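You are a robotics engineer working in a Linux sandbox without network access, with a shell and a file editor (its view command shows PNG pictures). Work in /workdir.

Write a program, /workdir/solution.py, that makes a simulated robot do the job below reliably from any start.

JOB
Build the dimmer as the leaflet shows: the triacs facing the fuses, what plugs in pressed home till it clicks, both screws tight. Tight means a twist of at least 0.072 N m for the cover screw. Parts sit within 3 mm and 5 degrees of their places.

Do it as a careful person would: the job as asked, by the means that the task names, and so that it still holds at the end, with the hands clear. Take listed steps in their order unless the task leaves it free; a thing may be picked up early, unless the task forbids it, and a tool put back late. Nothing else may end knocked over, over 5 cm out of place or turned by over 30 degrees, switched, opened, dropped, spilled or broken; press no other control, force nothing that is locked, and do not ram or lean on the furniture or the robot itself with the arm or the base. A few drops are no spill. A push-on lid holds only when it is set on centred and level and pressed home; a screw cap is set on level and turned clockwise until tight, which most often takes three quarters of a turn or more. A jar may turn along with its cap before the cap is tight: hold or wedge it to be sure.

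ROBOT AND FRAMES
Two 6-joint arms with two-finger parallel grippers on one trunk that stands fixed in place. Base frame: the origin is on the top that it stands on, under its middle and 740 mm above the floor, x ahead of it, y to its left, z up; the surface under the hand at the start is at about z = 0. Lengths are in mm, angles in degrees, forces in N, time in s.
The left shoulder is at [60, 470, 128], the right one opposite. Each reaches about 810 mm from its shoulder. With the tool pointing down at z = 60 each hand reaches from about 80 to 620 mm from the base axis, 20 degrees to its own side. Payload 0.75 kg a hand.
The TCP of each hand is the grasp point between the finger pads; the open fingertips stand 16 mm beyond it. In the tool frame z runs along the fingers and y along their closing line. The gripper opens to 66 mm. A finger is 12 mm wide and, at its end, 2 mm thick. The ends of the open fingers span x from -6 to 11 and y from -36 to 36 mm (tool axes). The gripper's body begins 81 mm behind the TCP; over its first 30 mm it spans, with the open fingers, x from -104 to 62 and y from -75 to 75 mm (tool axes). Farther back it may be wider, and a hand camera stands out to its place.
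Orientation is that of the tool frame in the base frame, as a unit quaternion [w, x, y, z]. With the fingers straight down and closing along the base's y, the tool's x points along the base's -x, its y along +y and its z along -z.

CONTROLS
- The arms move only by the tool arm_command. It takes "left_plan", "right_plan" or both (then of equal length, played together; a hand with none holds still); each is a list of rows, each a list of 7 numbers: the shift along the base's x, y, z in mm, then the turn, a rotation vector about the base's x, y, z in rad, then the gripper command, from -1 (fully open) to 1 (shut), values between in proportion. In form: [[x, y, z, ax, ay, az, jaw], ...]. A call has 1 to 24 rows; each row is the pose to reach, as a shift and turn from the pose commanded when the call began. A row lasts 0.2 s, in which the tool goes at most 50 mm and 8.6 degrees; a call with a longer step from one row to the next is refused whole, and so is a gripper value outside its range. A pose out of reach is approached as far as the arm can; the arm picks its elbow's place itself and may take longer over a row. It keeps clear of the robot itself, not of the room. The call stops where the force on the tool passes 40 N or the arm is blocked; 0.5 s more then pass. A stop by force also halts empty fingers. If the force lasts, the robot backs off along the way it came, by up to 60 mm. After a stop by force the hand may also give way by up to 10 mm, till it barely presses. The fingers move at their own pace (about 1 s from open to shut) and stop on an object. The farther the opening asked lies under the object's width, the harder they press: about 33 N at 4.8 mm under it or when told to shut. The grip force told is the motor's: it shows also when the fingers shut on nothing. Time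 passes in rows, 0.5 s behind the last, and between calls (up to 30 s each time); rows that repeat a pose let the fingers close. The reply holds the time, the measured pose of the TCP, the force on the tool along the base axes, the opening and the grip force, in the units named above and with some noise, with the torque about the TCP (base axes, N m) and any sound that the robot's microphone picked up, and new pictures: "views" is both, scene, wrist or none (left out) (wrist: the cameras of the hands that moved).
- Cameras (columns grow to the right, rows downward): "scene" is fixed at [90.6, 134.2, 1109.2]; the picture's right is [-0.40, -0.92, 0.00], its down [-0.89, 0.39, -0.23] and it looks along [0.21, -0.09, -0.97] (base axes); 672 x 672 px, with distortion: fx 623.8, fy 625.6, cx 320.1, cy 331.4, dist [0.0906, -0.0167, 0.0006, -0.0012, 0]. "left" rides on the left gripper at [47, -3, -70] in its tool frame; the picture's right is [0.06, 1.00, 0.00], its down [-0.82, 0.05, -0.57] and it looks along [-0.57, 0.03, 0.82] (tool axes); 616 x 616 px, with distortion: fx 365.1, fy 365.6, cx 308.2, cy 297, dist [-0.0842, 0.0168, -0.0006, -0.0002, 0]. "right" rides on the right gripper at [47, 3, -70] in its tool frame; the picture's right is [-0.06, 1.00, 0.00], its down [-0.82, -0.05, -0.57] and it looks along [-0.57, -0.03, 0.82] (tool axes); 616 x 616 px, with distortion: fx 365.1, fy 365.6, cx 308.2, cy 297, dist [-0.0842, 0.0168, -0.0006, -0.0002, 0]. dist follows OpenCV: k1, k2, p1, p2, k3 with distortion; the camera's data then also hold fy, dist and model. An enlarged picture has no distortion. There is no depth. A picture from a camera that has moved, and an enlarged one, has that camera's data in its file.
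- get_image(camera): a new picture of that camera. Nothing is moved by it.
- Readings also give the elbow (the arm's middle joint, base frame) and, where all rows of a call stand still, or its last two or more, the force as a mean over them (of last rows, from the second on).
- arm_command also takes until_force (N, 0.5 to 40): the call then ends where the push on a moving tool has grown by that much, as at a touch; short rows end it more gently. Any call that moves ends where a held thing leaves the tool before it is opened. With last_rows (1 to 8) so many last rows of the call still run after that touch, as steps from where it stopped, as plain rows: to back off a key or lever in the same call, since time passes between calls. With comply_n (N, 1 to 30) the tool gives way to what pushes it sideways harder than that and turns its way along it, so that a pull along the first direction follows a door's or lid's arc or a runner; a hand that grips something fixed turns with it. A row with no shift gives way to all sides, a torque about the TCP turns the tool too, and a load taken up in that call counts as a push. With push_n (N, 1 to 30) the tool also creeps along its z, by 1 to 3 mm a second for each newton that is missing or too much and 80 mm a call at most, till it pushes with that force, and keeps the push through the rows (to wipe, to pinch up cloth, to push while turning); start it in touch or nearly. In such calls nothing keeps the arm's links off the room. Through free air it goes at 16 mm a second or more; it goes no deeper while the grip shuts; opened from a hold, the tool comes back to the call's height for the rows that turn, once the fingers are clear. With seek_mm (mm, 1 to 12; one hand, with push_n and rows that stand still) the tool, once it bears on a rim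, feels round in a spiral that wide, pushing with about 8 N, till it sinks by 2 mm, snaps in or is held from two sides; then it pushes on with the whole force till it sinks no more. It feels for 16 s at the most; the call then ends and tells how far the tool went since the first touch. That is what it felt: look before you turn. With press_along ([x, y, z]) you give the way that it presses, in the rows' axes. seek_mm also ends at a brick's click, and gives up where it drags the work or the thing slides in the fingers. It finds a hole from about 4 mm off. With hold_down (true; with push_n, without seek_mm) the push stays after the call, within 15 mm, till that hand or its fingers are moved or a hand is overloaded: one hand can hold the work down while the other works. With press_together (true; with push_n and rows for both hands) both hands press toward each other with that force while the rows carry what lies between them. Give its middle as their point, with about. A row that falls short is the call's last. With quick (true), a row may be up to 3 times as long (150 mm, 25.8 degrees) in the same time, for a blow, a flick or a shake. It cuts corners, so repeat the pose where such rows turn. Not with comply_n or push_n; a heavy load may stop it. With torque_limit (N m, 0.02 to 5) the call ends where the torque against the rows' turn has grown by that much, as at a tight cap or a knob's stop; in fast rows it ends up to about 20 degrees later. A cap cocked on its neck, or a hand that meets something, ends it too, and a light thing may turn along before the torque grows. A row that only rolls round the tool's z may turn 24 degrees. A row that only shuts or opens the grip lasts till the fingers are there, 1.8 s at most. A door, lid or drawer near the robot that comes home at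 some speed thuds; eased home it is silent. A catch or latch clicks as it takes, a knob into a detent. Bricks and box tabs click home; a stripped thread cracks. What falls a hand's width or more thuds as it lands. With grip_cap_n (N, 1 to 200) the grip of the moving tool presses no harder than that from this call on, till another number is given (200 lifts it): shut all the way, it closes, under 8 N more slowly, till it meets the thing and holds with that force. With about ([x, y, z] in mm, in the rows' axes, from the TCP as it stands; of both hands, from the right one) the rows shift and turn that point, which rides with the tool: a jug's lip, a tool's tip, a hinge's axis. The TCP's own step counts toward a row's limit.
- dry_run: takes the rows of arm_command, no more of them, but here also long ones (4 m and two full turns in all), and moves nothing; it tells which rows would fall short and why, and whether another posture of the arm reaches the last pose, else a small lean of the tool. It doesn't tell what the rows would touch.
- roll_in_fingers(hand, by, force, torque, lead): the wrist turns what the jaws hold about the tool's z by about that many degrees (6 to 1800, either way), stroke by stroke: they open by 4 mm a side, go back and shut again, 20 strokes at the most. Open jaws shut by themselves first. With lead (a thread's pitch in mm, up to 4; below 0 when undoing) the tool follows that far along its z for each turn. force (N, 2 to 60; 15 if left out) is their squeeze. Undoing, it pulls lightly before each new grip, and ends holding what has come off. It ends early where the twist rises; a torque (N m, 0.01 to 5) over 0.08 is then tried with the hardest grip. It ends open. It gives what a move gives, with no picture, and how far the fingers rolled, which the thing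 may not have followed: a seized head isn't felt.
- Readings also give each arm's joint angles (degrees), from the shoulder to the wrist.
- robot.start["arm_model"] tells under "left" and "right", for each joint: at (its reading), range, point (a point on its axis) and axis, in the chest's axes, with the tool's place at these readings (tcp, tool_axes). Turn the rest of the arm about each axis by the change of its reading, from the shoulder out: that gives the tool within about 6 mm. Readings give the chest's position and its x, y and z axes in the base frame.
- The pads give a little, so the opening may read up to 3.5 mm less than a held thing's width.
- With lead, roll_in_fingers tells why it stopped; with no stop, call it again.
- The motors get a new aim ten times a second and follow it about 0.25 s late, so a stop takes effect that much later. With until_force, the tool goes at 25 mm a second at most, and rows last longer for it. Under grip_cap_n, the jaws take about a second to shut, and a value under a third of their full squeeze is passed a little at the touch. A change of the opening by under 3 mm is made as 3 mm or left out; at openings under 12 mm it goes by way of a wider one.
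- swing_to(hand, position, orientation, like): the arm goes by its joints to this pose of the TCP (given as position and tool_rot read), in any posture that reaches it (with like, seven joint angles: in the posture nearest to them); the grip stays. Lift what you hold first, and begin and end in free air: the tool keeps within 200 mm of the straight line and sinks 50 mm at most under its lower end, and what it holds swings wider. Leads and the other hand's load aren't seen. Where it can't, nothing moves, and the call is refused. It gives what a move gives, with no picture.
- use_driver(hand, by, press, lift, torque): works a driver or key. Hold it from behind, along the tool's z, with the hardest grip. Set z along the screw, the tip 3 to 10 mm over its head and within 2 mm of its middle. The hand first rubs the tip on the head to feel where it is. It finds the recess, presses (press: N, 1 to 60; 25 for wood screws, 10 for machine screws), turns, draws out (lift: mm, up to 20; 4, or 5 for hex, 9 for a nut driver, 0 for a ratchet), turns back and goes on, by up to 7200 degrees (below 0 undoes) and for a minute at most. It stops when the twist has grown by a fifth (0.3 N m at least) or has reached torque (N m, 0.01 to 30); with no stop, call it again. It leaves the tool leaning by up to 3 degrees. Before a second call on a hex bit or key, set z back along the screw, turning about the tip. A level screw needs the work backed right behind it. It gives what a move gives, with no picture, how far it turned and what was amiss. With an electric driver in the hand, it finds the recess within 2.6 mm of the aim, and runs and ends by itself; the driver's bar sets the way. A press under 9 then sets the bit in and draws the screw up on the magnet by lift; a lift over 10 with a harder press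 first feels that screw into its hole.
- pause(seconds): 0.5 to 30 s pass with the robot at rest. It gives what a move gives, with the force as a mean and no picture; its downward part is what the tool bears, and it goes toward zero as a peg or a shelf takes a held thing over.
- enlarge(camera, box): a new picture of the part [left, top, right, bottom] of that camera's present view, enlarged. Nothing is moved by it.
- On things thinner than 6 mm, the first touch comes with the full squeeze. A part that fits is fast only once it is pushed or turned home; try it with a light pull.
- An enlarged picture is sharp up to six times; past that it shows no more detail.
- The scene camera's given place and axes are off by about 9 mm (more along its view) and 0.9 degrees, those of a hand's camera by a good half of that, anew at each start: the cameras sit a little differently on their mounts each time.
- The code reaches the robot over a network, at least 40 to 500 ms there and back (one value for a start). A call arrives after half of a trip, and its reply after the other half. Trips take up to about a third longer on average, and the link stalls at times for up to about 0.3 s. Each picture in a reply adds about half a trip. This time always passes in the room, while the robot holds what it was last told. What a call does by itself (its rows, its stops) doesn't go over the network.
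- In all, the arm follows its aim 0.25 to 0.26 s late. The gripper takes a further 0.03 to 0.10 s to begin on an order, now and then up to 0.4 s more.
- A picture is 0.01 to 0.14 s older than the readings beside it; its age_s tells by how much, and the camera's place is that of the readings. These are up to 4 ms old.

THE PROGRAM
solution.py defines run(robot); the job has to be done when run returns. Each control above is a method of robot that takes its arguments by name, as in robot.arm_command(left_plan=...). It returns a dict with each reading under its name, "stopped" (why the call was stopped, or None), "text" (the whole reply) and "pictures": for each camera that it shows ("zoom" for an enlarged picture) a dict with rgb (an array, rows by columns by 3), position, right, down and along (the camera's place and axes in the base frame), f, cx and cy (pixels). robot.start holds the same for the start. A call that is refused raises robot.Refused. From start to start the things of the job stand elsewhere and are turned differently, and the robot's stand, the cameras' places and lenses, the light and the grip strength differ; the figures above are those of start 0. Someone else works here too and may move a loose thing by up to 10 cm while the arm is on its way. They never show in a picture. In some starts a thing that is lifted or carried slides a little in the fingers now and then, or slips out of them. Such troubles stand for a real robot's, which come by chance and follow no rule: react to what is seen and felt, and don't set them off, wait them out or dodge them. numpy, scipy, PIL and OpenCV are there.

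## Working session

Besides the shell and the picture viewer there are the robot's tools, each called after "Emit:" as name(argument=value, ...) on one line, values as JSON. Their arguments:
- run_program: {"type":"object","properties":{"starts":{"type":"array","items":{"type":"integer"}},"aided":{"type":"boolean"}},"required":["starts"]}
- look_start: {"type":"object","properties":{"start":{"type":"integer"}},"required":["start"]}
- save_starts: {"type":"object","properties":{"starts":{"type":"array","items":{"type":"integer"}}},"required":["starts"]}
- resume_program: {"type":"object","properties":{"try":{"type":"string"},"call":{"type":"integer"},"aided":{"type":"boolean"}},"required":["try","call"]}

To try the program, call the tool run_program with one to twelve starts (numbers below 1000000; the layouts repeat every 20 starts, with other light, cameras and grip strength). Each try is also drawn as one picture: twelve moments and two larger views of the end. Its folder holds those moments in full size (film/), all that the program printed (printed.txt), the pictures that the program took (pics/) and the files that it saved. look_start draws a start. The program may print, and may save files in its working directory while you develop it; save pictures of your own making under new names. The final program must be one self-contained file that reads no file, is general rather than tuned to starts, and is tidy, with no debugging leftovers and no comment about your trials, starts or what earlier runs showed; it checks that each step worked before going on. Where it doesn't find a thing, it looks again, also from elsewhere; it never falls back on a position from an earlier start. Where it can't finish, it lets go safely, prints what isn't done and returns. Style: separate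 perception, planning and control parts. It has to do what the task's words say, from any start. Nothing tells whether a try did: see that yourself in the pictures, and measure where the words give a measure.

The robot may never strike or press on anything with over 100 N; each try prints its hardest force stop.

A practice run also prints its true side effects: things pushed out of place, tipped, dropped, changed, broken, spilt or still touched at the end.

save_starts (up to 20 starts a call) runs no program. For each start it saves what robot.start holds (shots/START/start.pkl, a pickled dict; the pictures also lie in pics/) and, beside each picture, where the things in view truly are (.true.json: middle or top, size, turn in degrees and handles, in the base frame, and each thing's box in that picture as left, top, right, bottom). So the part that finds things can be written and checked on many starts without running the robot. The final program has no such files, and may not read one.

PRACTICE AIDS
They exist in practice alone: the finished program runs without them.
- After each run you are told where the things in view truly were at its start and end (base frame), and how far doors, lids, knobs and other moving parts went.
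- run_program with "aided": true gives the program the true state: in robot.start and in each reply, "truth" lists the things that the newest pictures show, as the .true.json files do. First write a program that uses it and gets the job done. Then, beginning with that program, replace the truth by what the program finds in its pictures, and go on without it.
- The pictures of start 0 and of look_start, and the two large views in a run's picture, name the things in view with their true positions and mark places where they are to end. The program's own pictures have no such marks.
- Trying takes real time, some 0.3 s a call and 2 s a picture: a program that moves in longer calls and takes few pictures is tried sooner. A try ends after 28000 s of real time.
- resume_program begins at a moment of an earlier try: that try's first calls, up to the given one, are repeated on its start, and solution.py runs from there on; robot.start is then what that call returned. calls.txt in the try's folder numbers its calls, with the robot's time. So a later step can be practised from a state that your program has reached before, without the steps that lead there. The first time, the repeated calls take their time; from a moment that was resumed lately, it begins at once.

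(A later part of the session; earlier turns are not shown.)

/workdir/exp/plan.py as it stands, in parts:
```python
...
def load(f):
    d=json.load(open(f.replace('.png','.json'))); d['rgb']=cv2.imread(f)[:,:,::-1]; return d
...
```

```bash
cd /workdir && cat src/d_kinematics.py src/e_fitting.py src/j_arm.py
```

```text
# ======================================================================================
# Kinematics of one arm (waist, shoulder, elbow, forearm roll, wrist pitch, wrist roll)
# ======================================================================================

UPPER_ARM, UPPER_ARM_BEND, FOREARM, HAND_LENGTH = 305.85, 11.227, 300.0, 199.7
SHOULDERS = {"left": np.array([60.0, 470.0, 128.0]), "right": np.array([60.0, -470.0, 128.0])}
LOWEST = np.array([-170.0, -98.0, 24.0, -165.0, 14.0, -168.0])
HIGHEST = np.array([170.0, 67.0, 172.0, 165.0, 120.0, 168.0])
WRIST_TO_TOOL = shift(HAND_LENGTH) @ rot_y(90)


def links(side, joints):
    """Poses of the waist, the elbow, the wrist and the tool."""
    waist = shift(*SHOULDERS[side]) @ rot_z(joints[0])
    elbow = waist @ rot_y(joints[1] + UPPER_ARM_BEND) @ shift(z=UPPER_ARM) @ rot_y(joints[2] - 90 - UPPER_ARM_BEND)
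    wrist = elbow @ shift(FOREARM) @ rot_x(joints[3]) @ rot_y(joints[4])
    return waist, elbow, wrist, wrist @ rot_x(joints[5]) @ WRIST_TO_TOOL


def forward(side, joints):
    return links(side, joints)[3]


def backward(side, pose):
    """The elbow-up joint angles that give a tool pose, or None if it is out of reach."""
    x, y, z = pose[:3, 3] - HAND_LENGTH * pose[:3, 2] - SHOULDERS[side]
    out, far = math.hypot(x, y), math.sqrt(x * x + y * y + z * z)
    cosine = (UPPER_ARM ** 2 + far ** 2 - FOREARM ** 2) / (2 * UPPER_ARM * far)
    if abs(cosine) > 1:
        return None
    lean = math.atan2(out, z) - math.acos(cosine)
    pitch = math.degrees(math.atan2(UPPER_ARM * math.cos(lean) - z, out - UPPER_ARM * math.sin(lean)))
    waist, shoulder = math.degrees(math.atan2(y, x)), math.degrees(lean) - UPPER_ARM_BEND
    m = (rot_z(waist) @ rot_y(pitch))[:3, :3].T @ pose[:3, :3] @ WRIST_TO_TOOL[:3, :3].T
    wrist = math.atan2(m[1, 0], -m[2, 0]), math.acos(max(-1.0, min(1.0, m[0, 0]))), math.atan2(m[0, 1], m[0, 2])
    return np.r_[waist, shoulder, pitch + 90 - shoulder, np.degrees(wrist)]


def allowed(joints):
    return joints is not None and bool(((joints > LOWEST) & (joints < HIGHEST)).all())


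def jacobian(side, joints):
    """Shift (mm) and turn (rad) of the tool, in base axes, for one degree of each joint."""
    pose, columns = forward(side, joints), []
    for nudge in np.eye(6) * 0.01:
        other = forward(side, joints + nudge)
        columns.append(np.r_[other[:3, 3] - pose[:3, 3], to_twist(other @ inverse(pose))[3:]] / 0.01)
    return np.array(columns).T



# ======================================================================================
# Perception, part 1: pictures, and the pose of a known shape from its edges
# ======================================================================================

WARMTH = np.array([1.0, 0.0, -1.0], np.float32)


def tone(rgb):
    """Logarithmic colour, in which a step at an edge depends little on exposure and colour cast."""
    return np.log(np.asarray(rgb, np.float32) + 18.0)


class View:
    """A picture with its lens and the best known pose of its camera (x right, y down, z ahead)."""

    def __init__(self, picture, correction=np.eye(4)):
        self.rgb = np.ascontiguousarray(picture["rgb"])
        self.focal = np.array([picture["f"], picture.get("fy", picture["f"])], float)
        self.centre = np.array([picture["cx"], picture["cy"]], float) - 0.5
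        self.dist = np.array(picture.get("dist", np.zeros(5)), float)
        axes = np.array([picture["right"], picture["down"], picture["along"]], float).T
        self.pose = correction @ frame(Rotation.from_matrix(axes).as_matrix(), picture["position"])
        self.size = np.array(self.rgb.shape[1::-1])
        self._tones = {}

    def remade(self, rgb, focal, centre):
        """A view from the same camera with other pixels."""
        view = copy.copy(self)
        view.rgb, view.focal, view.centre, view._tones = rgb, focal, centre, {}
        view.size = np.array(rgb.shape[1::-1])
        return view

    def around(self, point, radius, detail=6.0):
        """The part of the view within a radius of a point, with at most `detail` pixels to the mm."""
        middle, half = self.project(point), radius * self.scale(point) * 1.3 + 8
        low = np.clip(middle - half, 0, self.size - 8).astype(int)
        high = np.clip(middle + half, low + 8, self.size).astype(int)
        rgb = self.rgb[low[1]:high[1], low[0]:high[0]]
        size = np.maximum(((high - low) * min(1.0, detail / self.scale(point))).round().astype(int), 4)
        shrink = size / (high - low)
        return self.remade(cv2.resize(rgb, size, interpolation=cv2.INTER_AREA), self.focal * shrink,
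                           (self.centre - low + 0.5) * shrink - 0.5)

    def tones(self, blur):
        if blur not in self._tones:
            self._tones[blur] = cv2.GaussianBlur(tone(self.rgb), (0, 0), blur)
        return self._tones[blur]

    def project(self, points):
        local = apply(inverse(self.pose), points)
        plane = np.clip(local[..., :2] / np.maximum(local[..., 2:], 1.0), -2.0, 2.0)
        x, y = plane[..., 0], plane[..., 1]
        k1, k2, p1, p2, k3 = self.dist
        r2 = np.minimum(x * x + y * y, 1.6)
        gain = 1 + r2 * (k1 + r2 * (k2 + r2 * k3))
        bent = np.stack([x * gain + 2 * p1 * x * y + p2 * (r2 + 2 * x * x),
                         y * gain + p1 * (r2 + 2 * y * y) + 2 * p2 * x * y], -1)
        return bent * self.focal + self.centre

    def rays(self, pixels):
        plane = (np.asarray(pixels, float).reshape(-1, 1, 2) - self.centre) / self.focal
        if self.dist.any():
            plane = cv2.undistortPoints(plane, np.eye(3), self.dist)
        rays = np.c_[plane[:, 0], np.ones(len(plane))] @ self.pose[:3, :3].T
        return rays / np.linalg.norm(rays, axis=1, keepdims=True)

    def on_level(self, pixels, z):
        """Where the rays through the pixels meet the level plane at height z."""
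        rays = self.rays(pixels)
        return self.pose[:3, 3] + rays * ((z - self.pose[2, 3]) / np.minimum(rays[:, 2:], -1e-3))

    def contains(self, pixels, margin=0.0):
        return ((pixels >= margin) & (pixels <= self.size - 1 - margin)).all(-1)

    def scale(self, point):
        """Pixels per mm at a point."""
        return self.focal[0] / max(apply(inverse(self.pose), point)[2], 10.0)


def sample(image, pixels):
    """Bilinear samples of an image at an array of pixel positions with two leading axes."""
    pixels = pixels.astype(np.float32)
    return cv2.remap(image, pixels[..., 0], pixels[..., 1], cv2.INTER_LINEAR, borderMode=cv2.BORDER_REPLICATE)


class Outline:
    """Points on the visible edges of a shape, each with the colour step that is expected across it."""

    def __init__(self, view, solids, pose, others=(), spacing=6.0, limit=900):
        edges = np.vstack([solid.edges for solid in solids if solid.fit])
        eye = apply(inverse(pose), view.pose[:3, 3])
        sight = eye - (edges[:, :3] + edges[:, 3:6]) / 2
        front_a, front_b = (edges[:, 6:9] * sight).sum(1) > 0, (edges[:, 9:12] * sight).sum(1) > 0
        edges = edges[(front_a != front_b) | (front_a & (edges[:, 12] > 0))]
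        ends = view.project(apply(pose, edges[:, :6].reshape(-1, 2, 3)))
        lengths = np.minimum(np.linalg.norm(ends[:, 1] - ends[:, 0], axis=1), 1500.0)
        totals = np.r_[0.0, np.cumsum(lengths)]
        marks = np.arange(spacing / 2, totals[-1], max(spacing, totals[-1] / (4 * limit)))
        which = np.searchsorted(totals, marks, side="right") - 1
        share = ((marks - totals[which]) / lengths[which])[:, None]
        self.ways = edges[which, 3:6] - edges[which, :3]
        self.points = edges[which, :3] + share * self.ways
        self.ways /= np.linalg.norm(self.ways, axis=1, keepdims=True)
        self.steps, self.shiny = np.zeros_like(self.points), np.zeros(len(self.points), bool)
        self._keep(view.contains(view.project(apply(pose, self.points)), 4))
        if len(self.points):
            self._expect(view, solids, pose, others)
        if len(self.points) > limit:
            self._keep(np.linspace(0, len(self.points) - 1, limit).astype(int))

    def _keep(self, which):
        self.points, self.ways = self.points[which], self.ways[which]
        self.steps, self.shiny = self.steps[which], self.shiny[which]

    def _expect(self, view, solids, pose, others):
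        pixels, normals = self.seen(view, pose)
        rays = view.rays(np.vstack([pixels - 0.7 * normals, pixels + 0.7 * normals]))
        depth, colour, shiny, owner = cast(view.pose[:3, 3], rays, [(solids, pose), *others])
        depth, colour, owner = depth.reshape(2, -1), tone(colour).reshape(2, -1, 3), owner.reshape(2, -1)
        distance = np.linalg.norm(apply(pose, self.points) - view.pose[:3, 3], axis=1)
        slack = 0.6 + 3.0 * distance / view.focal[0]
        visible = ((owner == 0) & (np.abs(depth - distance) < slack)).any(0) & (depth > distance - 2 * slack).all(0)
        self.steps, shiny = colour[1] - colour[0], shiny.reshape(2, -1)
        self.shiny = shiny.any(0)
        self._keep(visible & np.where(self.shiny, shiny[0] != shiny[1], np.linalg.norm(self.steps, axis=1) > 0.2))

    def seen(self, view, pose):
        """Pixel positions of the points and the edges' normals in the picture."""
        pixels = view.project(apply(pose, self.points))
        along = view.project(apply(pose, self.points + 0.1 * self.ways)) - pixels
        along /= np.linalg.norm(along, axis=1, keepdims=True) + 1e-12
        return pixels, along[:, ::-1] * (-1, 1)

    def agreement(self, changes):
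        """How far measured colour changes (points along the last axis but one) go the expected way."""
        size = np.linalg.norm(self.steps, axis=1) + 1e-9
        along, power = (changes * (self.steps / size[:, None])).sum(-1), (changes ** 2).sum(-1)
        across = np.sqrt(np.maximum(power - along ** 2, 0.0))
        warming = (changes @ WARMTH) * np.clip(8 * (self.steps @ WARMTH), -2.0, 2.0)
        return np.where(self.shiny, 0.4 * np.sqrt(power) + warming, (along - 0.5 * across) / np.clip(size, 0.4, 1.0))

    def scores(self, view, poses, width):
        """Rates trial poses by the colour steps found within `width` pixels of the edges."""
        _, normals = self.seen(view, poses[len(poses) // 2])
        pixels = view.project(np.einsum("kij,nj->kni", poses[:, :3, :3], self.points) + poses[:, None, :3, 3])
        image = view.tones(max(0.7, round(0.6 * width, 1)))
        changes = sample(image, pixels + width * normals) - sample(image, pixels - width * normals)
        return np.clip(self.agreement(changes), 0.0, 0.6).mean(1) / 0.6

    def match(self, view, pose, reach):
        """For each point, the offset along its normal to the likeliest edge, and whether there is one."""
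        pixels, normals = self.seen(view, pose)
        offsets = np.arange(-reach - 1.5, reach + 1.51, 0.5)
        image, tangents = view.tones(0.7), normals[:, ::-1] * (1, -1)
        line = pixels + offsets[:, None, None] * normals
        profile = sum(sample(image, line + t * tangents) for t in (-1.2, 0.0, 1.2)) / 3
        strength = self.agreement(profile[4:] - profile[:-4])
        offsets, middle = offsets[3:-3], strength[1:-1]
        peaks = (middle >= strength[:-2]) & (middle > strength[2:]) & (middle > 0.09)
        merit = np.where(peaks, np.minimum(middle, 0.7) * np.exp(-0.5 * (offsets[:, None] / (0.7 * reach)) ** 2), 0.0)
        best, column = merit.argmax(0), np.arange(len(pixels))
        before, at, after = strength[best, column], middle[best, column], strength[best + 2, column]
        fraction = np.clip(0.5 * (after - before) / np.maximum(2 * at - before - after, 1e-6), -0.5, 0.5)
        return pixels, normals, offsets[best] + 0.5 * fraction, merit.max(0) > 0


class Fit:
    """A measured pose: `quality` is the share of edge points found, `information` its inverse covariance."""

    def __init__(self, pose, quality=0.0, count=0, information=None):
        self.pose, self.quality, self.count, self.information = pose, quality, count, information


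def fit_edges(view, solids, pose, sigma, others=(), reach=6.0, prior=None):
    """Refines a pose on the picture's edges; sigma is the spread about the prior, in the parent frame's axes."""
    prior = pose if prior is None else prior
    axes = np.kron(np.eye(2), prior[:3, :3])
    stiffness = axes.T @ np.diag(1 / np.asarray(sigma) ** 2) @ axes
    nudges = [from_twist(row) for row in np.diag([0.01] * 3 + [1e-4] * 3)]
    result = Fit(pose)
    for stage in (reach, max(2.5, reach / 2), 2.0):
        outline = Outline(view, solids, pose, others)
        if len(outline.points) < 8:
            return Fit(pose)
        for _ in range(2):
            pixels, normals, offsets, found = outline.match(view, pose, stage)
            slopes = np.stack([((view.project(apply(pose @ nudge, outline.points)) - pixels) * normals).sum(1)
                               for nudge in nudges], 1) / ([0.01] * 3 + [1e-4] * 3)
            pull = stiffness @ to_twist(inverse(pose) @ prior)
            trust = min(1.0, 60.0 / max(found.sum(), 1)) / 0.6 ** 2
            step = np.zeros(6)
            for width in np.linspace(stage, max(0.6, stage / 4), 6):
                weights = trust * found / (1 + ((offsets - slopes @ step) / width) ** 2) ** 2
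                information = slopes.T @ (slopes * weights[:, None])
                step = np.linalg.solve(information + stiffness, slopes.T @ (weights * offsets) + pull)
            pose = pose @ from_twist(step)
            good = found & (np.abs(offsets - slopes @ step) < 1.2)
            result = Fit(pose, good.mean(), int(good.sum()), information)
    return result


def search_edges(view, solids, pose, trials, width, others=()):
    """The best of some trial poses near a pose, judged by the edges that show at that pose."""
    outline = Outline(view, solids, pose, others, limit=300)
    if len(outline.points) < 8:
        return pose, 0.0
    trials = np.array(trials)
    scores = np.concatenate([outline.scores(view, part, width)
                             for part in np.array_split(trials, 1 + len(trials) // 1500)])
    return trials[scores.argmax()], float(scores.max())


def slides(pose, axes, reach, step):
    """Trial poses on a square grid along two directions."""
    ticks = np.arange(-round(reach / step), round(reach / step) + 1) * step
    return [moved(pose, a * axes[0] + b * axes[1]) for a in ticks for b in ticks]

# ======================================================================================
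# Control, part 1: one arm with its gripper and hand camera
# ======================================================================================

FRICTION = np.array([0.2, 0.72, 0.42, 0.3, 0.2, 0.25])
STIFFNESS = np.array([75.0, 300.0, 300.0, 95.0, 125.0, 40.0])
WIDEST = 66.0


class Trouble(Exception):
    """A step did not go as planned; it may be tried again."""


class Arm:
    """Works in true joint angles and poses: the readings, corrected by the calibration.

    FRICTION (degrees) is how far each joint trails its command, STIFFNESS (N m per rad) how it yields to load.
    """

    def __init__(self, robot, side):
        self.robot, self.side = robot, side
        self.offsets, self.mount, self.calibrated = np.zeros(6), np.eye(4), False
        self.jaw, self.heard = -1.0, ""
        self.note(robot.start)
        self.aim = self.read

    def note(self, reply):
        w, x, y, z = reply[self.side + "_tool_rot"]
        self.read = frame(Rotation.from_quat([x, y, z, w]).as_matrix(), reply[self.side + "_position"])
        self.opening, self.reply = reply[self.side + "_opening"], reply
        self.force = np.array(reply.get(self.side + "_mean force", reply[self.side + "_wrist_force"]))
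        self.heard += reply["text"]

    @property
    def joints(self):
        return backward(self.side, self.read) + self.offsets

    @property
    def pose(self):
        return forward(self.side, self.joints)

    def play(self, rows, **options):
        """Runs through joint angles, one set a row."""
        poses = [forward(self.side, joints - self.offsets) for joints in rows]
        calls = math.ceil(len(poses) / 20)
        for part in np.array_split(np.array(poses), calls):
            plan = [[*map(float, pose[:3, 3] - self.aim[:3, 3]), *map(float, to_twist(pose @ inverse(self.aim))[3:]),
                     self.jaw] for pose in part]
            self.note(self.robot.arm_command(**{self.side + "_plan": plan}, **options))
            self.aim = part[-1]
            if self.reply["stopped"]:
                self.aim = self.read
                raise Trouble(self.reply["stopped"])

    @property
    def aimed(self):
        return backward(self.side, self.aim) + self.offsets

    def paced(self, waypoints, speed=1.0):
        """Rows along straight legs in joint space, each eased in and out."""
        rows = []
        for a, b in zip(waypoints, waypoints[1:]):
            poses = [forward(self.side, a + (b - a) * share) for share in np.linspace(0, 1, 9)]
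            steps = np.array([gap(p, q) for p, q in zip(poses, poses[1:])]) / (42.0, 7.6)
            length = max(8 * steps.max(), np.abs(b - a).max() / 10.0) / speed
            if length > 0.02:
                pace = np.ones(math.ceil(length + 1))
                pace[[0, -1]] = 0.5
                rows += [a + (b - a) * share for share in np.cumsum(pace) / pace.sum()]
        return rows

    def travel(self, waypoints, speed=1.0):
        rows = self.paced([self.aimed, *waypoints], speed)
        if rows:
            self.play(rows)

    def solve(self, pose):
        joints = backward(self.side, pose)
        if joints is None:
            raise Trouble("out of reach")
        return joints

    def sinking(self, pose):
        """The way each joint turns as the tool goes down through a pose."""
        return np.sign(self.solve(moved(pose, -UP)) - self.solve(pose) + 1e-4)

    def approach(self, pose, tolerance=None, via=(), run=7.0):
        """Comes down slowly onto a pose, with the slack of every joint taken up on the same side.

        So approached, the arm trails its command by a repeatable amount, which each pass takes into the aim.
        """
        goal = self.solve(pose)
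        start = self.solve(moved(pose, run * UP)) - 2.6 * FRICTION * self.sinking(pose)
        ramp = [start + (goal - start) * share for share in (0.0, 0.2, 0.42, 0.62, 0.8, 0.92, 0.98, 1.0)]
        for _ in range(1 if tolerance is None else 3):
            self.play(self.paced([self.aimed, *via, start]) + ramp)
            self.aim, via = self.read, ()
            if tolerance is None or gap(self.pose, pose)[0] < tolerance:
                break

    def glide(self, pose, step=3.0):
        """Goes straight to a pose at a given number of mm a row."""
        start = forward(self.side, self.aimed)
        distance, angle = gap(start, pose)
        count = math.ceil(max(distance / step, angle / 4.0)) + 1
        shares = np.minimum(np.arange(1, count + 1) / (count - 0.6), 1.0)
        self.play([self.solve(blend(start, pose, share)) for share in shares])

    def press(self, pose, force):
        """Leans on whatever holds the tool at a pose, straight down with a force in N."""
        joints = self.solve(pose)
        lever = jacobian(self.side, joints)[2] * math.degrees(1e-3)
        start, goal = self.aimed, joints - np.degrees(force * lever / STIFFNESS)
        self.play([start + (goal - start) * share for share in (0.25, 0.5, 0.75, 1.0, 1.0, 1.0)])

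    def set_opening(self, opening):
        """Chooses the opening that the fingers take during the next move."""
        self.jaw = float(np.clip(1 - 2 * opening / WIDEST, -1.0, 1.0))

    def grip(self, opening):
        self.set_opening(opening)
        self.play([self.aimed] * 2)

    @property
    def correction(self):
        """What takes the told pose of the hand camera to its true one."""
        return self.pose @ self.mount @ inverse(self.read)

    def look(self):
        reply = self.robot.get_image(camera=self.side)
        return View(reply["pictures"][self.side], self.correction)

    def look_closely(self, view, point, radius):
        """An enlarged picture of the surroundings of a point, which must show in the present view."""
        half = float(np.clip(radius * view.scale(point), view.size[0] / 12, view.size[0] / 2 - 1))
        x, y = map(float, np.clip(view.project(point), half, view.size - half))
        reply = self.robot.enlarge(camera=self.side, box=[x - half, y - half, x + half, y + half])
        return View(reply["pictures"]["zoom"], self.correction)
```

```bash
cd /workdir && cat src/f_finding.py exp/dev.py exp/t_detect.py exp/e9.py build py; cat exp/bundle.py
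```

```text
# ======================================================================================
# Perception, part 2: finding things on the table
# ======================================================================================

AREA = np.array([[-40.0, -300.0], [700.0, 640.0]])
PLAN_DETAIL = 2.0


def plan_view(robot, correction):
    """The work area as the scene camera would see it looking straight down, pieced together from enlargements."""
    whole = View(robot.get_image(camera="scene")["pictures"]["scene"], correction)
    eye, size = whole.pose[:3, 3], ((AREA[1] - AREA[0])[::-1] * PLAN_DETAIL).astype(int)
    plan = whole.remade(np.zeros((size[1], size[0], 3), np.uint8), np.ones(2) * PLAN_DETAIL * eye[2],
                        (AREA[1] - eye[:2])[::-1] * PLAN_DETAIL)
    plan.dist, plan.pose = np.zeros(5), frame(np.array([[0, -1, 0], [-1, 0, 0], [0, 0, -1]]), eye)
    spots = np.array([(x, y, 0.0) for x in np.linspace(20, 620, 25) for y in np.linspace(-220, 580, 33)])
    pixels = whole.project(spots)
    pixels = pixels[whole.contains(pixels)]
    side = whole.size[0] / np.clip(PLAN_DETAIL / whole.scale(spots.mean(0)), 1.5, 6.0)
    corner, stride = pixels.min(0) - 0.05 * side, 0.92 * side
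    inside = np.zeros(plan.rgb.shape[:2], np.uint8)
    for cell in np.unique((pixels - corner) // stride, axis=0):
        left, top = map(float, np.clip(corner + cell * stride - 0.04 * side, 0, whole.size - side))
        reply = robot.enlarge(camera="scene", box=[left, top, left + float(side), top + float(side)])
        paste(plan, inside, View(reply["pictures"]["zoom"], correction), whole)
    return plan


def paste(plan, inside, tile, whole):
    """Draws an enlargement into the plan view wherever no other has the spot nearer to its middle."""
    ticks = np.linspace(0.04, 0.96, 40)
    grid = np.stack(np.meshgrid(ticks, ticks), -1) * tile.size
    there = whole.project(whole.pose[:3, 3] + 1000 * tile.rays(grid)).reshape(grid.shape)
    gain = sample(whole.rgb, there).mean((0, 1)) / np.maximum(sample(tile.rgb, grid).mean((0, 1)), 1.0)
    corners = np.array([(0, 0), (1, 0), (1, 1), (0, 1)]) * (tile.size - 1)
    warp = cv2.getPerspectiveTransform(np.float32(corners), np.float32(plan.project(tile.on_level(corners, 0.0))))
    x, y = np.meshgrid(*(np.minimum(np.arange(n), np.arange(n)[::-1]) for n in tile.size))
    depth = cv2.warpPerspective(np.clip(np.minimum(x, y) - 2, 0, 255).astype(np.uint8), warp, plan.size)
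    better = depth > inside
    inside[better] = depth[better]
    plan.rgb[better] = cv2.warpPerspective(np.clip(tile.rgb * gain, 0, 255).astype(np.uint8), warp, plan.size)[better]


def balanced(view):
    """The view with its colour cast and uneven light taken out, judged by the table top."""
    shrink = min(1.0, 0.25 / view.scale(view.on_level(view.size / 2, 0.0)[0]))
    tones = tone(cv2.resize(view.rgb, None, fx=shrink, fy=shrink, interpolation=cv2.INTER_AREA))
    light, hue = tones.mean(2), np.dstack([tones @ WARMTH, tones @ (-0.5, 1.0, -0.5)])
    plausible = (light > 4.1) & (np.abs(hue - (-0.22, 0.02)) < (0.2, 0.07)).all(2)
    if plausible.mean() < 0.03:
        return view
    edges = [np.arange(-0.45, 0.0, 0.01), np.arange(-0.06, 0.1, 0.01)]
    votes = cv2.GaussianBlur(np.histogram2d(*hue[plausible].T, edges)[0], (0, 0), 2.0)
    usual = np.array([edge[k] for edge, k in zip(edges, np.unravel_index(votes.argmax(), votes.shape))])
    expected, table = usual, np.median(tones[plausible], axis=0)
    for _ in range(4):
        bare = (plausible & (np.abs(hue - expected) < (0.05, 0.03)).all(2) & (light > table.mean(-1) - 0.25))
        weight = cv2.GaussianBlur(bare.astype(np.float32), (0, 0), 12)[..., None] + 1e-3
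        table = (cv2.GaussianBlur(tones * bare[..., None], (0, 0), 12) + 1e-3 * table) / weight
        expected = np.dstack([table @ WARMTH, table @ (-0.5, 1.0, -0.5)])
    gain = cv2.resize(np.float32(TABLE / (np.exp(table) - 18.0)), view.size)
    return view.remade(cv2.multiply(view.rgb, gain, dtype=cv2.CV_8U), view.focal, view.centre)


def mismatch(rgb, colour, dimmest=0.45, brightest=1.35):
    """How unlike a colour the pixels are, allowing for light and shade."""
    colour = np.asarray(colour, np.float32)
    gain = np.clip(rgb.sum(-1, dtype=np.float32) / colour.sum(-1), dimmest, brightest)
    return np.linalg.norm(tone(rgb) - tone(colour * gain[..., None]), axis=-1)


def shows(rgb, colour, shiny=False):
    """Which pixels of a balanced picture show this colour rather than the table."""
    dark = np.sum(colour, axis=-1) < 110
    unlike = mismatch(rgb, colour, np.where(dark, 0.0, np.where(shiny, 0.25, 0.5)), np.where(dark | shiny, 2.0, 1.5))
    return unlike < np.minimum(0.3, mismatch(rgb, TABLE, 0.35))


def coverage(view, kind, pose, others):
    """How well a thing's colours fill its outline at a pose and stay within it (0 to 1)."""
    pixels = view.project(apply(pose, kind.corners))
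    low, high = pixels.min(0), pixels.max(0)
    grid = np.stack(np.meshgrid(*np.linspace(low - (high - low) / 6, high + (high - low) / 6, 40).T), -1)
    _, colour, shiny, owner = cast(view.pose[:3, 3], view.rays(grid), [(kind.solids, pose), *others])
    seen, framed = sample(view.rgb, grid).reshape(-1, 3), view.contains(grid).ravel()
    own, bare = (owner == 0) & framed, (owner < 0) & framed
    spilt = np.any([shows(seen[bare], key) for key, _ in kind.keys], axis=0).sum()
    filled = shows(seen[own], colour[own], shiny[own]).sum()
    return filled / max(own.sum() + spilt / 2, 200)


def colour_spots(view, colour, size, level, limit):
    """Points at a level where the picture has a patch of a colour and of about a size, the clearest first."""
    small = view.around(view.on_level(view.size / 2, level)[0], 1e4, 7.0 / size)
    mask = shows(small.rgb, colour).astype(np.float32)
    patch = cv2.GaussianBlur(mask, (0, 0), 3.0) - 0.8 * cv2.GaussianBlur(mask, (0, 0), 8.0)
    rows, columns = np.nonzero((patch > 0.1) & (patch == cv2.dilate(patch, np.ones((9, 9)))))
    order = np.argsort(-patch[rows, columns])[:limit]
    return small.on_level(np.c_[columns, rows][order], level) if len(order) else []


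RESTING = spread((6, 6, 1.5), (0.6, 0.6, 10))


def swung(poses, angles):
    return [frame(rot_z(angle)[:3, :3] @ pose[:3, :3], pose[:3, 3]) for pose in poses for angle in angles]


def track(view, kind, guess, others, reach, swing=6.0, sigma=RESTING, drop=0.0):
    """Measures a resting thing that is within `reach` mm of a guess (and `drop` mm in height)."""
    view = view.around(guess[:3, 3], kind.radius + reach)
    pose, step, scale = guess, reach / 4, view.scale(guess[:3, 3])
    if kind.turns == 0 and abs(guess[2, 2]) > 0.9:
        swing, sigma = 0.0, np.r_[sigma[:5], 1e-3]
    while True:
        trials = swung(slides(pose, np.eye(3), 4 * step, step), np.unique(np.linspace(-swing, swing, 5)))
        trials = [moved(trial, height * UP) for trial in trials for height in np.unique(np.linspace(-drop, drop, 3))]
        pose, _ = search_edges(view, kind.solids, pose, trials, max(1.5, 0.8 * step * scale), others)
        if step * scale < 3.0:
            return fit_edges(view, kind.solids, pose, sigma, others, 4.0)
        step, swing, drop = step / 3, swing / 2, drop / 2


def recognise(view, kind, rest, key_point, spot, others):
    """The likeliest pose of a thing that lies in a given way with its key colour at a spot, and its score."""
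    step = max(1.5, kind.radius / 16)
    view = view.around(spot, 2 * kind.radius, 3.0 / step)
    upright = abs(rest[2, 2]) > 0.9
    period = 360 // kind.turns if upright and kind.turns else 1 if upright else 180 if kind.flips else 360
    rated = []
    for yaw in range(0, period, 30):
        poses = [moved(pose, (spot - apply(pose, key_point)) * (1, 1, 0))
                 for pose in swung([rest], (yaw - 10, yaw, yaw + 10))]
        trials = [trial for pose in poses for trial in slides(pose, np.eye(3), 3 * step, step)]
        pose, score = search_edges(view, kind.solids, poses[1], trials, 2.2, others)
        rated.append((score * coverage(view, kind, pose, others), pose))
    best = (0.0, rest)
    for score, pose in sorted(rated, key=lambda pair: -pair[0])[:3]:
        if score > 0.1:
            fit = track(view, kind, pose, others, 2 * step)
            best = max(best, (math.sqrt(fit.quality) * coverage(view, kind, fit.pose, others), fit.pose),
                       key=lambda pair: pair[0])
    return best


def detect(view, kind, others, wanted, usual=True, level=0.0):
    """Scores and poses of what may be things of a kind in a balanced view, at spots for which `wanted` holds."""
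    found = []
    for colour, key_point in kind.keys[:1 if usual else None]:
        rests = [moved(rest, level * UP) for rest in kind.rests[:1 if usual else None]]
        for spot in colour_spots(view, colour, kind.patch, apply(rests[0], key_point)[2], 14):
            if wanted(spot):
                found.append(max((recognise(view, kind, rest, key_point, spot, others) for rest in rests),
                                 key=lambda pair: pair[0]))
    return sorted(found, key=lambda pair: -pair[0])


import sys,json,glob,pickle,os
def _load(names=None):
    src=''.join(open(f).read() for f in sorted(glob.glob('/workdir/src/[a-y]_*.py')))
    exec(compile(src,'/workdir/all_src.py','exec'),globals())
    open('/workdir/all_src.py','w').write(src)
_load()
np.set_printoptions(precision=2,suppress=True,linewidth=170)
def loadpic(f):
    d=json.load(open(f.replace('.png','.json'))); d['rgb']=cv2.imread(f)[:,:,::-1].copy(); return d
def overlay(view,items,others=(),scale=1,gain=1.3,match=True):
    im=cv2.resize(np.clip(view.rgb[:,:,::-1]*float(gain),0,255).astype(np.uint8),None,fx=scale,fy=scale,interpolation=cv2.INTER_CUBIC)
    for k,(s,p) in enumerate(items):
        o=Outline(view,s,p,list(others)+[it for j,it in enumerate(items) if j!=k],spacing=4,limit=2500)
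        if not len(o.points): continue
        px,n,off,found=o.match(view,p,2.0)
        for u,f,d in zip(px,found,off):
            cv2.circle(im,(int(((u[0]+.5)*scale-.5)*16),int(((u[1]+.5)*scale-.5)*16)),14,(0,255,0) if f and abs(d)<1.2 else (255,0,255),-1,cv2.LINE_AA,4)
    return im
def tile(ims,out,cols=3,size=None):
    s=size or max(i.shape[0] for i in ims)
    ims=[cv2.resize(i,(s,s),interpolation=cv2.INTER_AREA) if i.shape[:2]!=(s,s) else i for i in ims]
    while len(ims)%cols: ims.append(np.zeros_like(ims[0]))
    cv2.imwrite(out,np.vstack([np.hstack(ims[i:i+cols]) for i in range(0,len(ims),cols)]))
def qm(q): return Rotation.from_quat([q[1],q[2],q[3],q[0]]).as_matrix()
def tw(T):
    t=to_twist(T); return np.r_[t[:3],np.degrees(t[3:])]
def loadplan(f):
    d=pickle.load(open(f,'rb')); v=View.__new__(View); v.rgb=cv2.imdecode(d['rgb'],1); v.focal,v.centre,v.pose,v.dist,v._tones=d['focal'],d['centre'],d['pose'],np.zeros(5),{}; v.size=np.array(v.rgb.shape[1::-1]); return v
def grid(ims,out,cols,scale=1):
    ims=[cv2.resize(i,None,fx=scale,fy=scale,interpolation=cv2.INTER_AREA) for i in ims]
    while len(ims)%cols: ims.append(np.zeros_like(ims[0]))
    cv2.imwrite(out,np.vstack([np.hstack(ims[i:i+cols]) for i in range(0,len(ims),cols)]))
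def truth(s): return json.load(open(f'/workdir/shots/{s%20}/pics/000_scene.true.json'))['things']
from dev import *
import time
names={'dimmer board':BOARD,'ring choke':CHOKE,'dimmer cover':COVER,'cartridge fuse':FUSE,'triac module':TRIAC,'yellow capacitor':CAPACITOR,'terminal block':TERMINAL,'black knob':KNOB,'cover screw':SCREW,'orange relay':RELAY}
ims=[]
for f in sorted(glob.glob(sys.argv[1])):
    s=int(f.split('start')[1].split('/')[0]); t0=time.time(); v=balanced(loadplan(f)); th=truth(s); others=[]; out=[]; items=[]
    for k,n in[(BASE,1),(BOARD,1),(COVER,1),(TRIAC,2),(TERMINAL,2),(KNOB,2),(CAPACITOR,2),(RELAY,1),(CHOKE,2),(FUSE,2),(SCREW,2)]:
        wanted=lambda p:(p[:2]>(0,-250)).all() and (p[:2]<(640,600)).all() and (cast(v.pose[:3,3],unit(p-v.pose[:3,3])[None],others)[3][0]<0)
        F=detect(v,k,others,wanted); G=[]
        for sc,p in F:
            if all(norm(p[:3,3]-q[:3,3])>8 for _,q in G): G.append((sc,p))
        tp=[np.array(t['centre'][:2]) for t in th if names.get(t['name']) is k]
        out.append(k.name[:4]+' '+' '.join('%d%s'%(100*sc,'*' if any(norm(p[:2,3]-c)<32 for c in tp) else '') for sc,p in G[:n+1]))
        others+=[(k.solids,p) for sc,p in G[:n]]
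    print(s,'%.0fs'%(time.time()-t0),' | '.join(out))
    ims.append(overlay(v,others,gain=1)[150:1400,:1700])
grid(ims[:4],'/tmp/a.png',2,0.55)
def run(robot):
    import pickle
    arms={s:Arm(robot,s) for s in('right','left')}
    for s,w in(('right',-15),('left',100)):
        a=arms[s]; q=backward(s,shift(*SHOULDERS[s][:2],260)@rot_z(w)@shift(290)@rot_y(180)); q0=q.copy(); q0[0]=a.joints[0]; q0[5]=a.joints[5]
        a.travel([q0,q]); print(s,a.joints,q,a.reply['clock'])
    v=plan_view(robot,np.eye(4)); pickle.dump(dict(rgb=cv2.imencode('.png',v.rgb)[1],focal=v.focal,centre=v.centre,pose=v.pose),open('plan.pkl','wb'))
    r=robot.get_image(camera='left'); print(r.keys())
    print(robot.dry_run(left_plan=[[0,-200,-200,0,0,0,-1]]))
#!/bin/bash
# ./build [experiment files...]  -> solution.py
cd /workdir; cat src/[a-z]_*.py "$@" > solution.py; python3 -m pyflakes solution.py 2>/dev/null; python3 -c "import ast;ast.parse(open('/workdir/solution.py').read())"
#!/bin/bash
cd /workdir; PYTHONPATH=$PYTHONPATH:/workdir/exp exec python3 "$@"
import sys; sys.path.insert(0,'/workdir/exp')
from dev import *
def bundle(build,P,free,views,poses,others=None,iters=4,reach=4,prior=None,verbose=True):
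    """joint fit of params and per-view poses; build(P)->solids with constant topology"""
    P=dict(P); poses=list(poses)
    for it in range(iters):
        S=build(P); A=np.zeros((len(free),)*2); b=np.zeros(len(free)); qs=[]
        Sd=[build({**P,k:P[k]+0.02}) for k in free]
        allv=np.vstack([s.points for s in S]); dv=[np.vstack([s.points for s in S2])-allv for S2 in Sd]
        E=np.vstack([s.edges for s in S if s.fit]); 
        own=np.concatenate([[i]*len(s.edges) for i,s in enumerate(S) if s.fit]); off0=np.r_[0,np.cumsum([len(s.points) for s in S])]
        i0=np.array([off0[o]+np.linalg.norm(S[o].points-e[:3],axis=1).argmin() for e,o in zip(E,own)])
        i1=np.array([off0[o]+np.linalg.norm(S[o].points-e[3:6],axis=1).argmin() for e,o in zip(E,own)])
        for k,v in enumerate(views):
            ot=others[k] if others else ()
            sig=prior if prior is not None else spread(20,10)
            f=fit_edges(v,S,poses[k],sig,ot,reach=reach); poses[k]=f.pose; qs.append(f.quality)
            o=Outline(v,S,f.pose,ot,limit=1500)
            if len(o.points)<20: continue
            px,n,off,found=o.match(v,f.pose,reach)
            d=E[:,3:6]-E[:,:3]; L2=(d*d).sum(1)
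            t=np.clip(((o.points[:,None]-E[None,:,:3])*d).sum(-1)/L2,0,1)
            dist=np.linalg.norm(E[None,:,:3]+t[...,None]*d-o.points[:,None],axis=-1); e=dist.argmin(1); t=t[np.arange(len(e)),e][:,None]
            J=np.stack([((v.project(apply(f.pose,o.points+D[i0[e]]*(1-t)+D[i1[e]]*t))-px)*n).sum(1)/0.02 for D in dv],1)
            hs=[0.01]*3+[1e-4]*3
            K=np.stack([((v.project(apply(f.pose@from_twist(r),o.points))-px)*n).sum(1) for r in np.diag(hs)],1)/hs
            w=found/(1+(off/(reach*(0.6 if it<iters/2 else 0.25)))**2)**2
            KK=K.T@(K*w[:,None])+np.diag(1/sig**2); JK=J.T@(K*w[:,None])
            A+=J.T@(J*w[:,None])-JK@np.linalg.solve(KK,JK.T); b+=J.T@(w*off)-JK@np.linalg.solve(KK,K.T@(w*off))
        dp=np.linalg.solve(A+np.eye(len(free))*2,b)
        for k,x in zip(free,dp): P[k]+=x
    if verbose: print('q',np.array(qs)); print({k:(round(float(P[k]),2),round(float(s),2)) for k,s in zip(free,np.sqrt(np.diag(np.linalg.inv(A+np.eye(len(free))*1e-3)))*3)})
    return P,poses
def socket(x,y,a,b,z,h,t,c,col):
    out=[]
    for s in (-1,1):
        prof=[(0,0),(t,0),(t,h),(t-0.3,h),(0,h-c)]
        out.append(Solid([(x+e*(a/2+t),y+s*(b/2+u),z+w) for u,w in prof for e in(-1,1)],col))
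        out.append(Solid([(x+s*(a/2+u),y+e*(b/2+t),z+w) for u,w in prof for e in(-1,1)],col))
    return out
def finger(F,opening):
    out=[]
    for s in (-1,1):
        pts=[]
        for d in (0,52):
            for x in (F['x0']-F['xa']*d/55,F['x1']+F['xb']*d/55):
                for y in (F['y0']+F['ya']*d/55,F['y1']+F['yb']*d/55): pts.append((x,s*(opening/2+y),F['z']-d))
        out.append(Solid(pts,(38,38,38)))
        out.append(Solid([(x,s*(opening/2+y),z) for z in (-34,-81) for x in (-24,27) for y in (3,26)],(38,38,38),fit=False))
    return out
F0=dict(x0=-2.6,x1=9.4,xa=19,xb=14,y0=0,y1=2,ya=4.4,yb=22,z=16)
def toolpose(r,side): return frame(qm(r[side+'_tool_rot']),r[side+'_position'])
F1=dict(x0=-2.6,x1=7.4,xa=18.55,xb=12.27,y0=0,y1=1.5,ya=5.4,yb=24,z=16)
GREY=(128,126,128);BRASS=(200,155,55);GREEN=(60,135,75)
B0=dict(w=196,yb=72,yf=-100,t=3,sx=60,sy=55,sr=4,sh=11,px=80,pr=5,ph=58,fr=7,fh=11,tx=47,ty=-86,ta=30.6,tb=14.6,th=6,tt=2,tc=2)
def base(P):
    S=[box(P['w'],P['yb']-P['yf'],0,P['t'],GREY,0,(P['yb']+P['yf'])/2)]
    for s in (-1,1):
        S+=[box(170,3,2,10,GREY,0,s*67.5,fit=False),box(3,120,2,10,GREY,s*93.5,0,fit=False)]
        S+=[lathe([(2,P['pr']),(P['ph']-1.5,P['pr']),(P['ph'],P['pr']-1.2)],BRASS,s*P['px']),rod(P['fr'],2,P['fh'],BRASS,s*P['px'])]
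        S+=socket(s*P['tx'],P['ty'],P['ta'],P['tb'],P['t'],P['th'],P['tt'],P['tc'],GREEN)
    for i in (-1,0,1):
        for j in (-1,0,1): S.append(rod(P['sr'],2,P['sh'],BRASS,i*P['sx'],j*P['sy']))
    return S
def calib_fingers(v,opening=66):
    S=finger(F1,opening)
    tr=[shift(*t) for t in itertools.product(np.arange(-13.5,13.6,1.5),repeat=3)]
    p,sc=search_edges(v,S,np.eye(4),tr,5)
    return fit_edges(v,S,p,spread(4,0.35),reach=8)
PCB=(48,96,58);TRACE=(66,135,80);IVORY=(185,175,150);BLACK=(28,28,28);BLUE=(45,85,155);STEEL=(175,172,172)
D0=dict(w=178,d=126,t=1.6,tx=47,ty=46,ta=26.8,tb=18.8,th=6.5,tt=1.7,ra=28.8,rb=20.8,rh=6.5,c1=-28,c2=-50,ca=26.8,cb=11.8,ch=5,
 fw=30,fd=26,fh=28,fy=3,px=47,py=12,pr=4.7,ph=19,pc=3,pt=3.1,qy=-50,qh=13,qw=14,qr=3,qt=62,qb=19,hx=80,hr=6,tw=2.6,
 a1=26,a2=69,a3=76,b1=45.5,b2=-50.4,kx=14.5,ky=-20,kh=15,kw=8,kl=6,ex=20.6,eh=13)
def board(P):
    t=P['t']; S=[box(P['w'],P['d'],0,t,PCB),box(P['fw'],P['fd'],1,P['fh'],BLUE,0,P['fy'])]
    S+=socket(0,P['ty'],P['ra'],P['rb'],t,P['rh'],P['tt'],2,BLACK)
    for y in (P['c1'],P['c2']): S+=socket(0,y,P['ca'],P['cb'],t,P['ch'],P['tt'],2,BLACK)
    for s in (-1,1):
        S+=socket(s*P['tx'],P['ty'],P['ta'],P['tb'],t,P['th'],P['tt'],2,IVORY)
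        S+=[lathe([(1,P['pr']),(P['ph']-P['pc'],P['pr']),(P['ph'],P['pt'])],IVORY,s*P['px'],P['py'])]
        S+=[box(P['qw'],P['qw'],1,P['qh'],(45,85,65),s*P['px'],P['qy']),rod(P['qr'],1,P['qt'],(150,150,150),s*P['px'],P['qy']),rod(4,1,P['qb'],(150,150,150),s*P['px'],P['qy'])]
        S+=[rod(P['hr'],t-.02,t+.02,TABLE,s*P['hx'],0,solid=False)]
        for a,b in [((P['a1'],-12),(P['a1'],4)),((P['a2'],20),(P['a2'],33)),((P['a3'],-58),(P['a3'],-30)),((18,P['b1']),(30,P['b1'])),((18,P['b2']),(36,P['b2']))]:
            S.append(stripe((s*a[0],a[1]),(s*b[0],b[1]),P['tw'],t,TRACE))
        for e in (-1,1):
            S+=[box(P['kl'],2*P['kw'],1,P['kh'],STEEL,s*P['px']+e*P['kx'],P['ky'],fit=False),box(1.5,8,1,P['eh'],STEEL,s*P['px']+e*P['ex'],P['ky'],fit=False)]
    return S
BEIGE=(185,178,155)
C0=dict(w=196,d=144,h=58,hx=80,hr=3,kx=47,ky=-50,kr=4.5,bl=84,bw=10,bb=71,bt=81,lx=37,lw=10,by=0,v0=22,v1=67,vy=25,vs=6,vw=2)
def cover(P):
    h=P['h']; S=[box(P['w'],P['d'],0,h,BEIGE),box(P['bl'],P['bw'],P['bb'],P['bt'],BLACK,0,P['by'])]
    for s in (-1,1):
        S+=[box(P['lw'],P['lw'],h-1,P['bb']+1,BLACK,s*P['lx'],P['by'])]
        S+=[rod(P['hr'],h-.02,h+.02,BLACK,s*P['hx'],0,solid=False),rod(P['kr'],h-.02,h+.02,BLACK,s*P['kx'],P['ky'],solid=False)]
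        S+=[stripe((s*P['v0'],P['vy']+k*P['vs']),(s*P['v1'],P['vy']+k*P['vs']),P['vw'],h,BLACK) for k in range(5)]
    return S
def coarse(v,S,p,ot=(),re=30,angs=(-4,-2,0,2,4),dzs=(-20,-10,0,10,20)):
    sc0=v.scale(p[:3,3])
    for re,stp in ((re,re/10),(re/5,re/20)):
        tr=[t@shift(0,0,dz)@rot_z(a) for t in slides(p,np.eye(3),re,stp) for a in angs for dz in dzs]
        p,sc=search_edges(v,S,p,tr,max(2,stp*sc0),ot); dzs=(-5,0,5)
    f=fit_edges(v,S,p,spread(20,4),ot,reach=max(8,4*sc0)); return fit_edges(v,S,f.pose,spread(20,4),ot,reach=6)
import lib0
X0L=from_twist([47.42,-2.8,-69.68,-0.49,-0.46,1.46])
def start0view(pic):
    "left view of start 0 with the calibration applied"
    v=View(pic); T=v.pose@inverse(X0L); q=lib0.ik('left',T[:3,3],T[:3,:3])+[-0.2,-0.23,-0.22,1.76,2.17,1.9]
    p,R=lib0.fk('left',q); T=frame(R,p); v.pose=T@from_twist([-0.33,-0.15,11.37,0.004,0.006,0])@X0L
    return v,[(finger(F1,66),v.pose@inverse(X0L)@from_twist([1.35,-0.11,-10.13,*np.radians([-0.13,0.56,0.53])]))]
```

View /workdir/start0/pics/000_scene.png

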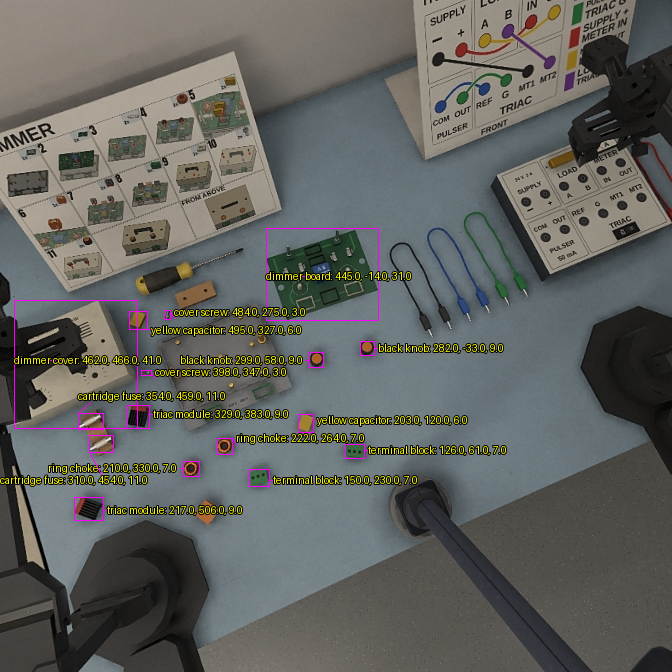

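```bash
cd /workdir && ls runs/002_start0/pics runs/003_start0/pics runs/004_start0/pics runs/005_start0/pics | head -120; cat shots/0/pics/000_scene.true.json | python3 -c "
import json,sys
d=json.load(sys.stdin); print(d.keys())
for t in d['things']: print(t)
"; cat exp/e1.py exp/e2.py; cat runs/012_start1/printed.txt | head -30
```

```text
runs/002_start0/pics:
000_left.json
000_left.png
000_right.json
000_right.png
000_scene.json
000_scene.png
001_zoom.json
001_zoom.png
002_zoom.json
002_zoom.png
003_zoom.json
003_zoom.png
004_zoom.json
004_zoom.png
005_zoom.json
005_zoom.png
006_zoom.json
006_zoom.png
007_zoom.json
007_zoom.png
008_zoom.json
008_zoom.png
009_zoom.json
009_zoom.png
010_zoom.json
010_zoom.png
011_zoom.json
011_zoom.png

runs/003_start0/pics:
000_left.json
000_left.png
000_right.json
000_right.png
000_scene.json
000_scene.png
003_left.json
003_left.png
004_left.json
004_left.png
006_left.json
006_left.png
007_left.json
007_left.png
009_left.json
009_left.png
011_left.json
011_left.png
012_left.json
012_left.png
013_left.json
013_left.png
015_left.json
015_left.png

runs/004_start0/pics:
000_left.json
000_left.png
000_right.json
000_right.png
000_scene.json
000_scene.png

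runs/005_start0/pics:
000_left.json
000_left.png
000_right.json
000_right.png
000_scene.json
000_scene.png
004_zoom.json
004_zoom.png
010_zoom.json
010_zoom.png
015_zoom.json
015_zoom.png
020_zoom.json
020_zoom.png
025_zoom.json
025_zoom.png
030_zoom.json
030_zoom.png
034_zoom.json
034_zoom.png
040_zoom.json
040_zoom.png
045_zoom.json
045_zoom.png
049_zoom.json
049_zoom.png
054_zoom.json
054_zoom.png
059_zoom.json
059_zoom.png
064_zoom.json
064_zoom.png
069_zoom.json
069_zoom.png
074_zoom.json
074_zoom.png
079_zoom.json
079_zoom.png
084_zoom.json
084_zoom.png
089_zoom.json
089_zoom.png
dict_keys(['time_s', 'things'])
{'name': 'dimmer board', 'centre': [445.0, -14.0, 31.0], 'size': [178.0, 126.0, 62.0], 'yaw': 86.0, 'tilt': 0, 'foot_top_z': [0.0, 62.0], 'box': [266, 228, 378, 320]}
{'name': 'ring choke', 'centre': [222.0, 264.0, 7.0], 'size': [26.0, 25.0, 13.0], 'yaw': -60.0, 'tilt': 0, 'foot_top_z': [0.0, 13.0], 'box': [217, 438, 232, 454]}
{'name': 'ring choke', 'centre': [210.0, 330.0, 7.0], 'size': [26.0, 25.0, 13.0], 'yaw': -109.0, 'tilt': 0, 'foot_top_z': [0.0, 13.0], 'box': [183, 461, 199, 476]}
{'name': 'dimmer cover', 'centre': [462.0, 466.0, 41.0], 'size': [196.0, 144.0, 81.0], 'yaw': -88.0, 'tilt': 0, 'foot_top_z': [0.0, 81.0], 'box': [14, 300, 137, 428]}
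{'name': 'cartridge fuse', 'centre': [310.0, 454.0, 11.0], 'size': [38.0, 10.0, 10.0], 'yaw': -84.0, 'tilt': 6, 'foot_top_z': [5.0, 17.0], 'box': [89, 435, 113, 452]}
{'name': 'triac module', 'centre': [217.0, 506.0, 9.0], 'size': [26.0, 18.0, 34.0], 'yaw': -43.0, 'tilt': 90, 'foot_top_z': [0.0, 18.0], 'box': [74, 497, 103, 520]}
{'name': 'yellow capacitor', 'centre': [203.0, 120.0, 6.0], 'size': [26.0, 11.0, 20.0], 'yaw': 137.0, 'tilt': 90, 'foot_top_z': [0.0, 11.0], 'box': [298, 414, 313, 432]}
{'name': 'terminal block', 'centre': [150.0, 230.0, 7.0], 'size': [30.0, 14.0, 21.0], 'yaw': 82.0, 'tilt': 90, 'foot_top_z': [0.0, 14.0], 'box': [249, 469, 269, 486]}
{'name': 'black knob', 'centre': [282.0, -33.0, 9.0], 'size': [25.0, 25.0, 18.0], 'yaw': 52.0, 'tilt': 0, 'foot_top_z': [0.0, 18.0], 'box': [360, 341, 374, 355]}
{'name': 'cover screw', 'centre': [398.0, 347.0, 3.0], 'size': [9.0, 9.0, 16.0], 'yaw': 127.0, 'tilt': 78, 'foot_top_z': [-4.0, 11.0], 'box': [141, 370, 151, 375]}
{'name': 'cartridge fuse', 'centre': [354.0, 459.0, 11.0], 'size': [38.0, 10.0, 10.0], 'yaw': -84.0, 'tilt': 6, 'foot_top_z': [5.0, 17.0], 'box': [78, 413, 103, 429]}
{'name': 'triac module', 'centre': [329.0, 383.0, 9.0], 'size': [26.0, 18.0, 34.0], 'yaw': -122.0, 'tilt': 90, 'foot_top_z': [0.0, 18.0], 'box': [127, 405, 149, 428]}
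{'name': 'yellow capacitor', 'centre': [495.0, 327.0, 6.0], 'size': [26.0, 11.0, 20.0], 'yaw': -44.0, 'tilt': 90, 'foot_top_z': [0.0, 11.0], 'box': [129, 311, 147, 329]}
{'name': 'terminal block', 'centre': [126.0, 61.0, 7.0], 'size': [30.0, 14.0, 21.0], 'yaw': -120.0, 'tilt': 90, 'foot_top_z': [0.0, 14.0], 'box': [345, 444, 364, 458]}
{'name': 'black knob', 'centre': [299.0, 58.0, 9.0], 'size': [25.0, 25.0, 18.0], 'yaw': -83.0, 'tilt': 0, 'foot_top_z': [0.0, 18.0], 'box': [309, 352, 323, 367]}
{'name': 'cover screw', 'centre': [484.0, 275.0, 3.0], 'size': [9.0, 9.0, 16.0], 'yaw': 21.0, 'tilt': 78, 'foot_top_z': [-4.0, 11.0], 'box': [164, 310, 170, 319]}
def run(robot):
    t0=time.time()
    L=H(robot,'left')
    r=L.cmd(L.cp,L.cR); print(r['text']); print(r.keys())
    r=robot.dry_run(left_plan=[[0,-200,-100,0,0,0,-1],[900,0,0,0,0,0,-1]]); print(r)
    for p,R in [([330,200,150],DOWN),([330,200,90],DOWN),([360,200,130],ry(30)@DOWN),([360,200,110],rz(-60)@DOWN),([360,200,110],rz(60)@DOWN),([430,0,130],DOWN),([430,0,130],ry(30)@DOWN),([440,-14,100],rz(-60)@DOWN),([440,-14,100],rz(-120)@DOWN)]:
        r=L.cmd(p,R,views='wrist',tag='v')
        print([(t['name'],t['centre'],t['size'],t['yaw']) for t in r.get('truth',[])], time.time()-t0)
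    print(r['text'])
    save()
def run(robot):
    L=H(robot,'left'); L.log=lambda tag:LOG.append(dict(tag=tag,side='left',cp=L.cp,cR=L.cR,reply=L.last))
    print(fk('left',np.delete(robot.start['arm_model']['left']['at'],2)),ik('left',*L.pose()))
    L.cmd([360,200,100],DOWN)
    q0=ik('left',L.cp,L.cR)
    for j,st in enumerate([0.2,0.25,0.3,0.5,0.5,0.5]):
        q=q0.copy()
        for d in [1]*6+[-1]*12+[1]*8+[-2]:
            q[j]+=d*st
            L.cmd(*fk('left',q),hold=1,tag=f'j{j}')
    for k in range(5):
        L.last=robot.pause(seconds=1); L.log('pause')
    save()
right [-15.83356321 -12.34981463  96.71452279   1.05801339  96.3669818
  -0.66243776] [-1.50000000e+01 -1.28894494e+01  9.79216543e+01  6.17734603e-32
  9.49677951e+01 -1.22585691e-15] 4.2
left [100.54820653 -12.72645553  98.07190943  -0.27658314  95.16971515
   0.54643847] [ 1.00000000e+02 -1.28894494e+01  9.79216543e+01  3.07421652e-32
  9.49677951e+01  2.49162575e-16] 8.9
dict_keys(['stopped', 'text', 'taken', 'pictures'])
{'stopped': None, 'text': "left hand would fall short: row 1 (row 1: the arm would meet the robot's body; short by 47.0 mm and 0.0 degrees; no clear posture reaches the last pose from here)", 'left hand would fall short': "row 1 (row 1: the arm would meet the robot's body; short by 47.0 mm and 0.0 degrees; no clear posture reaches the last pose from here)", 'pictures': {}}
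```

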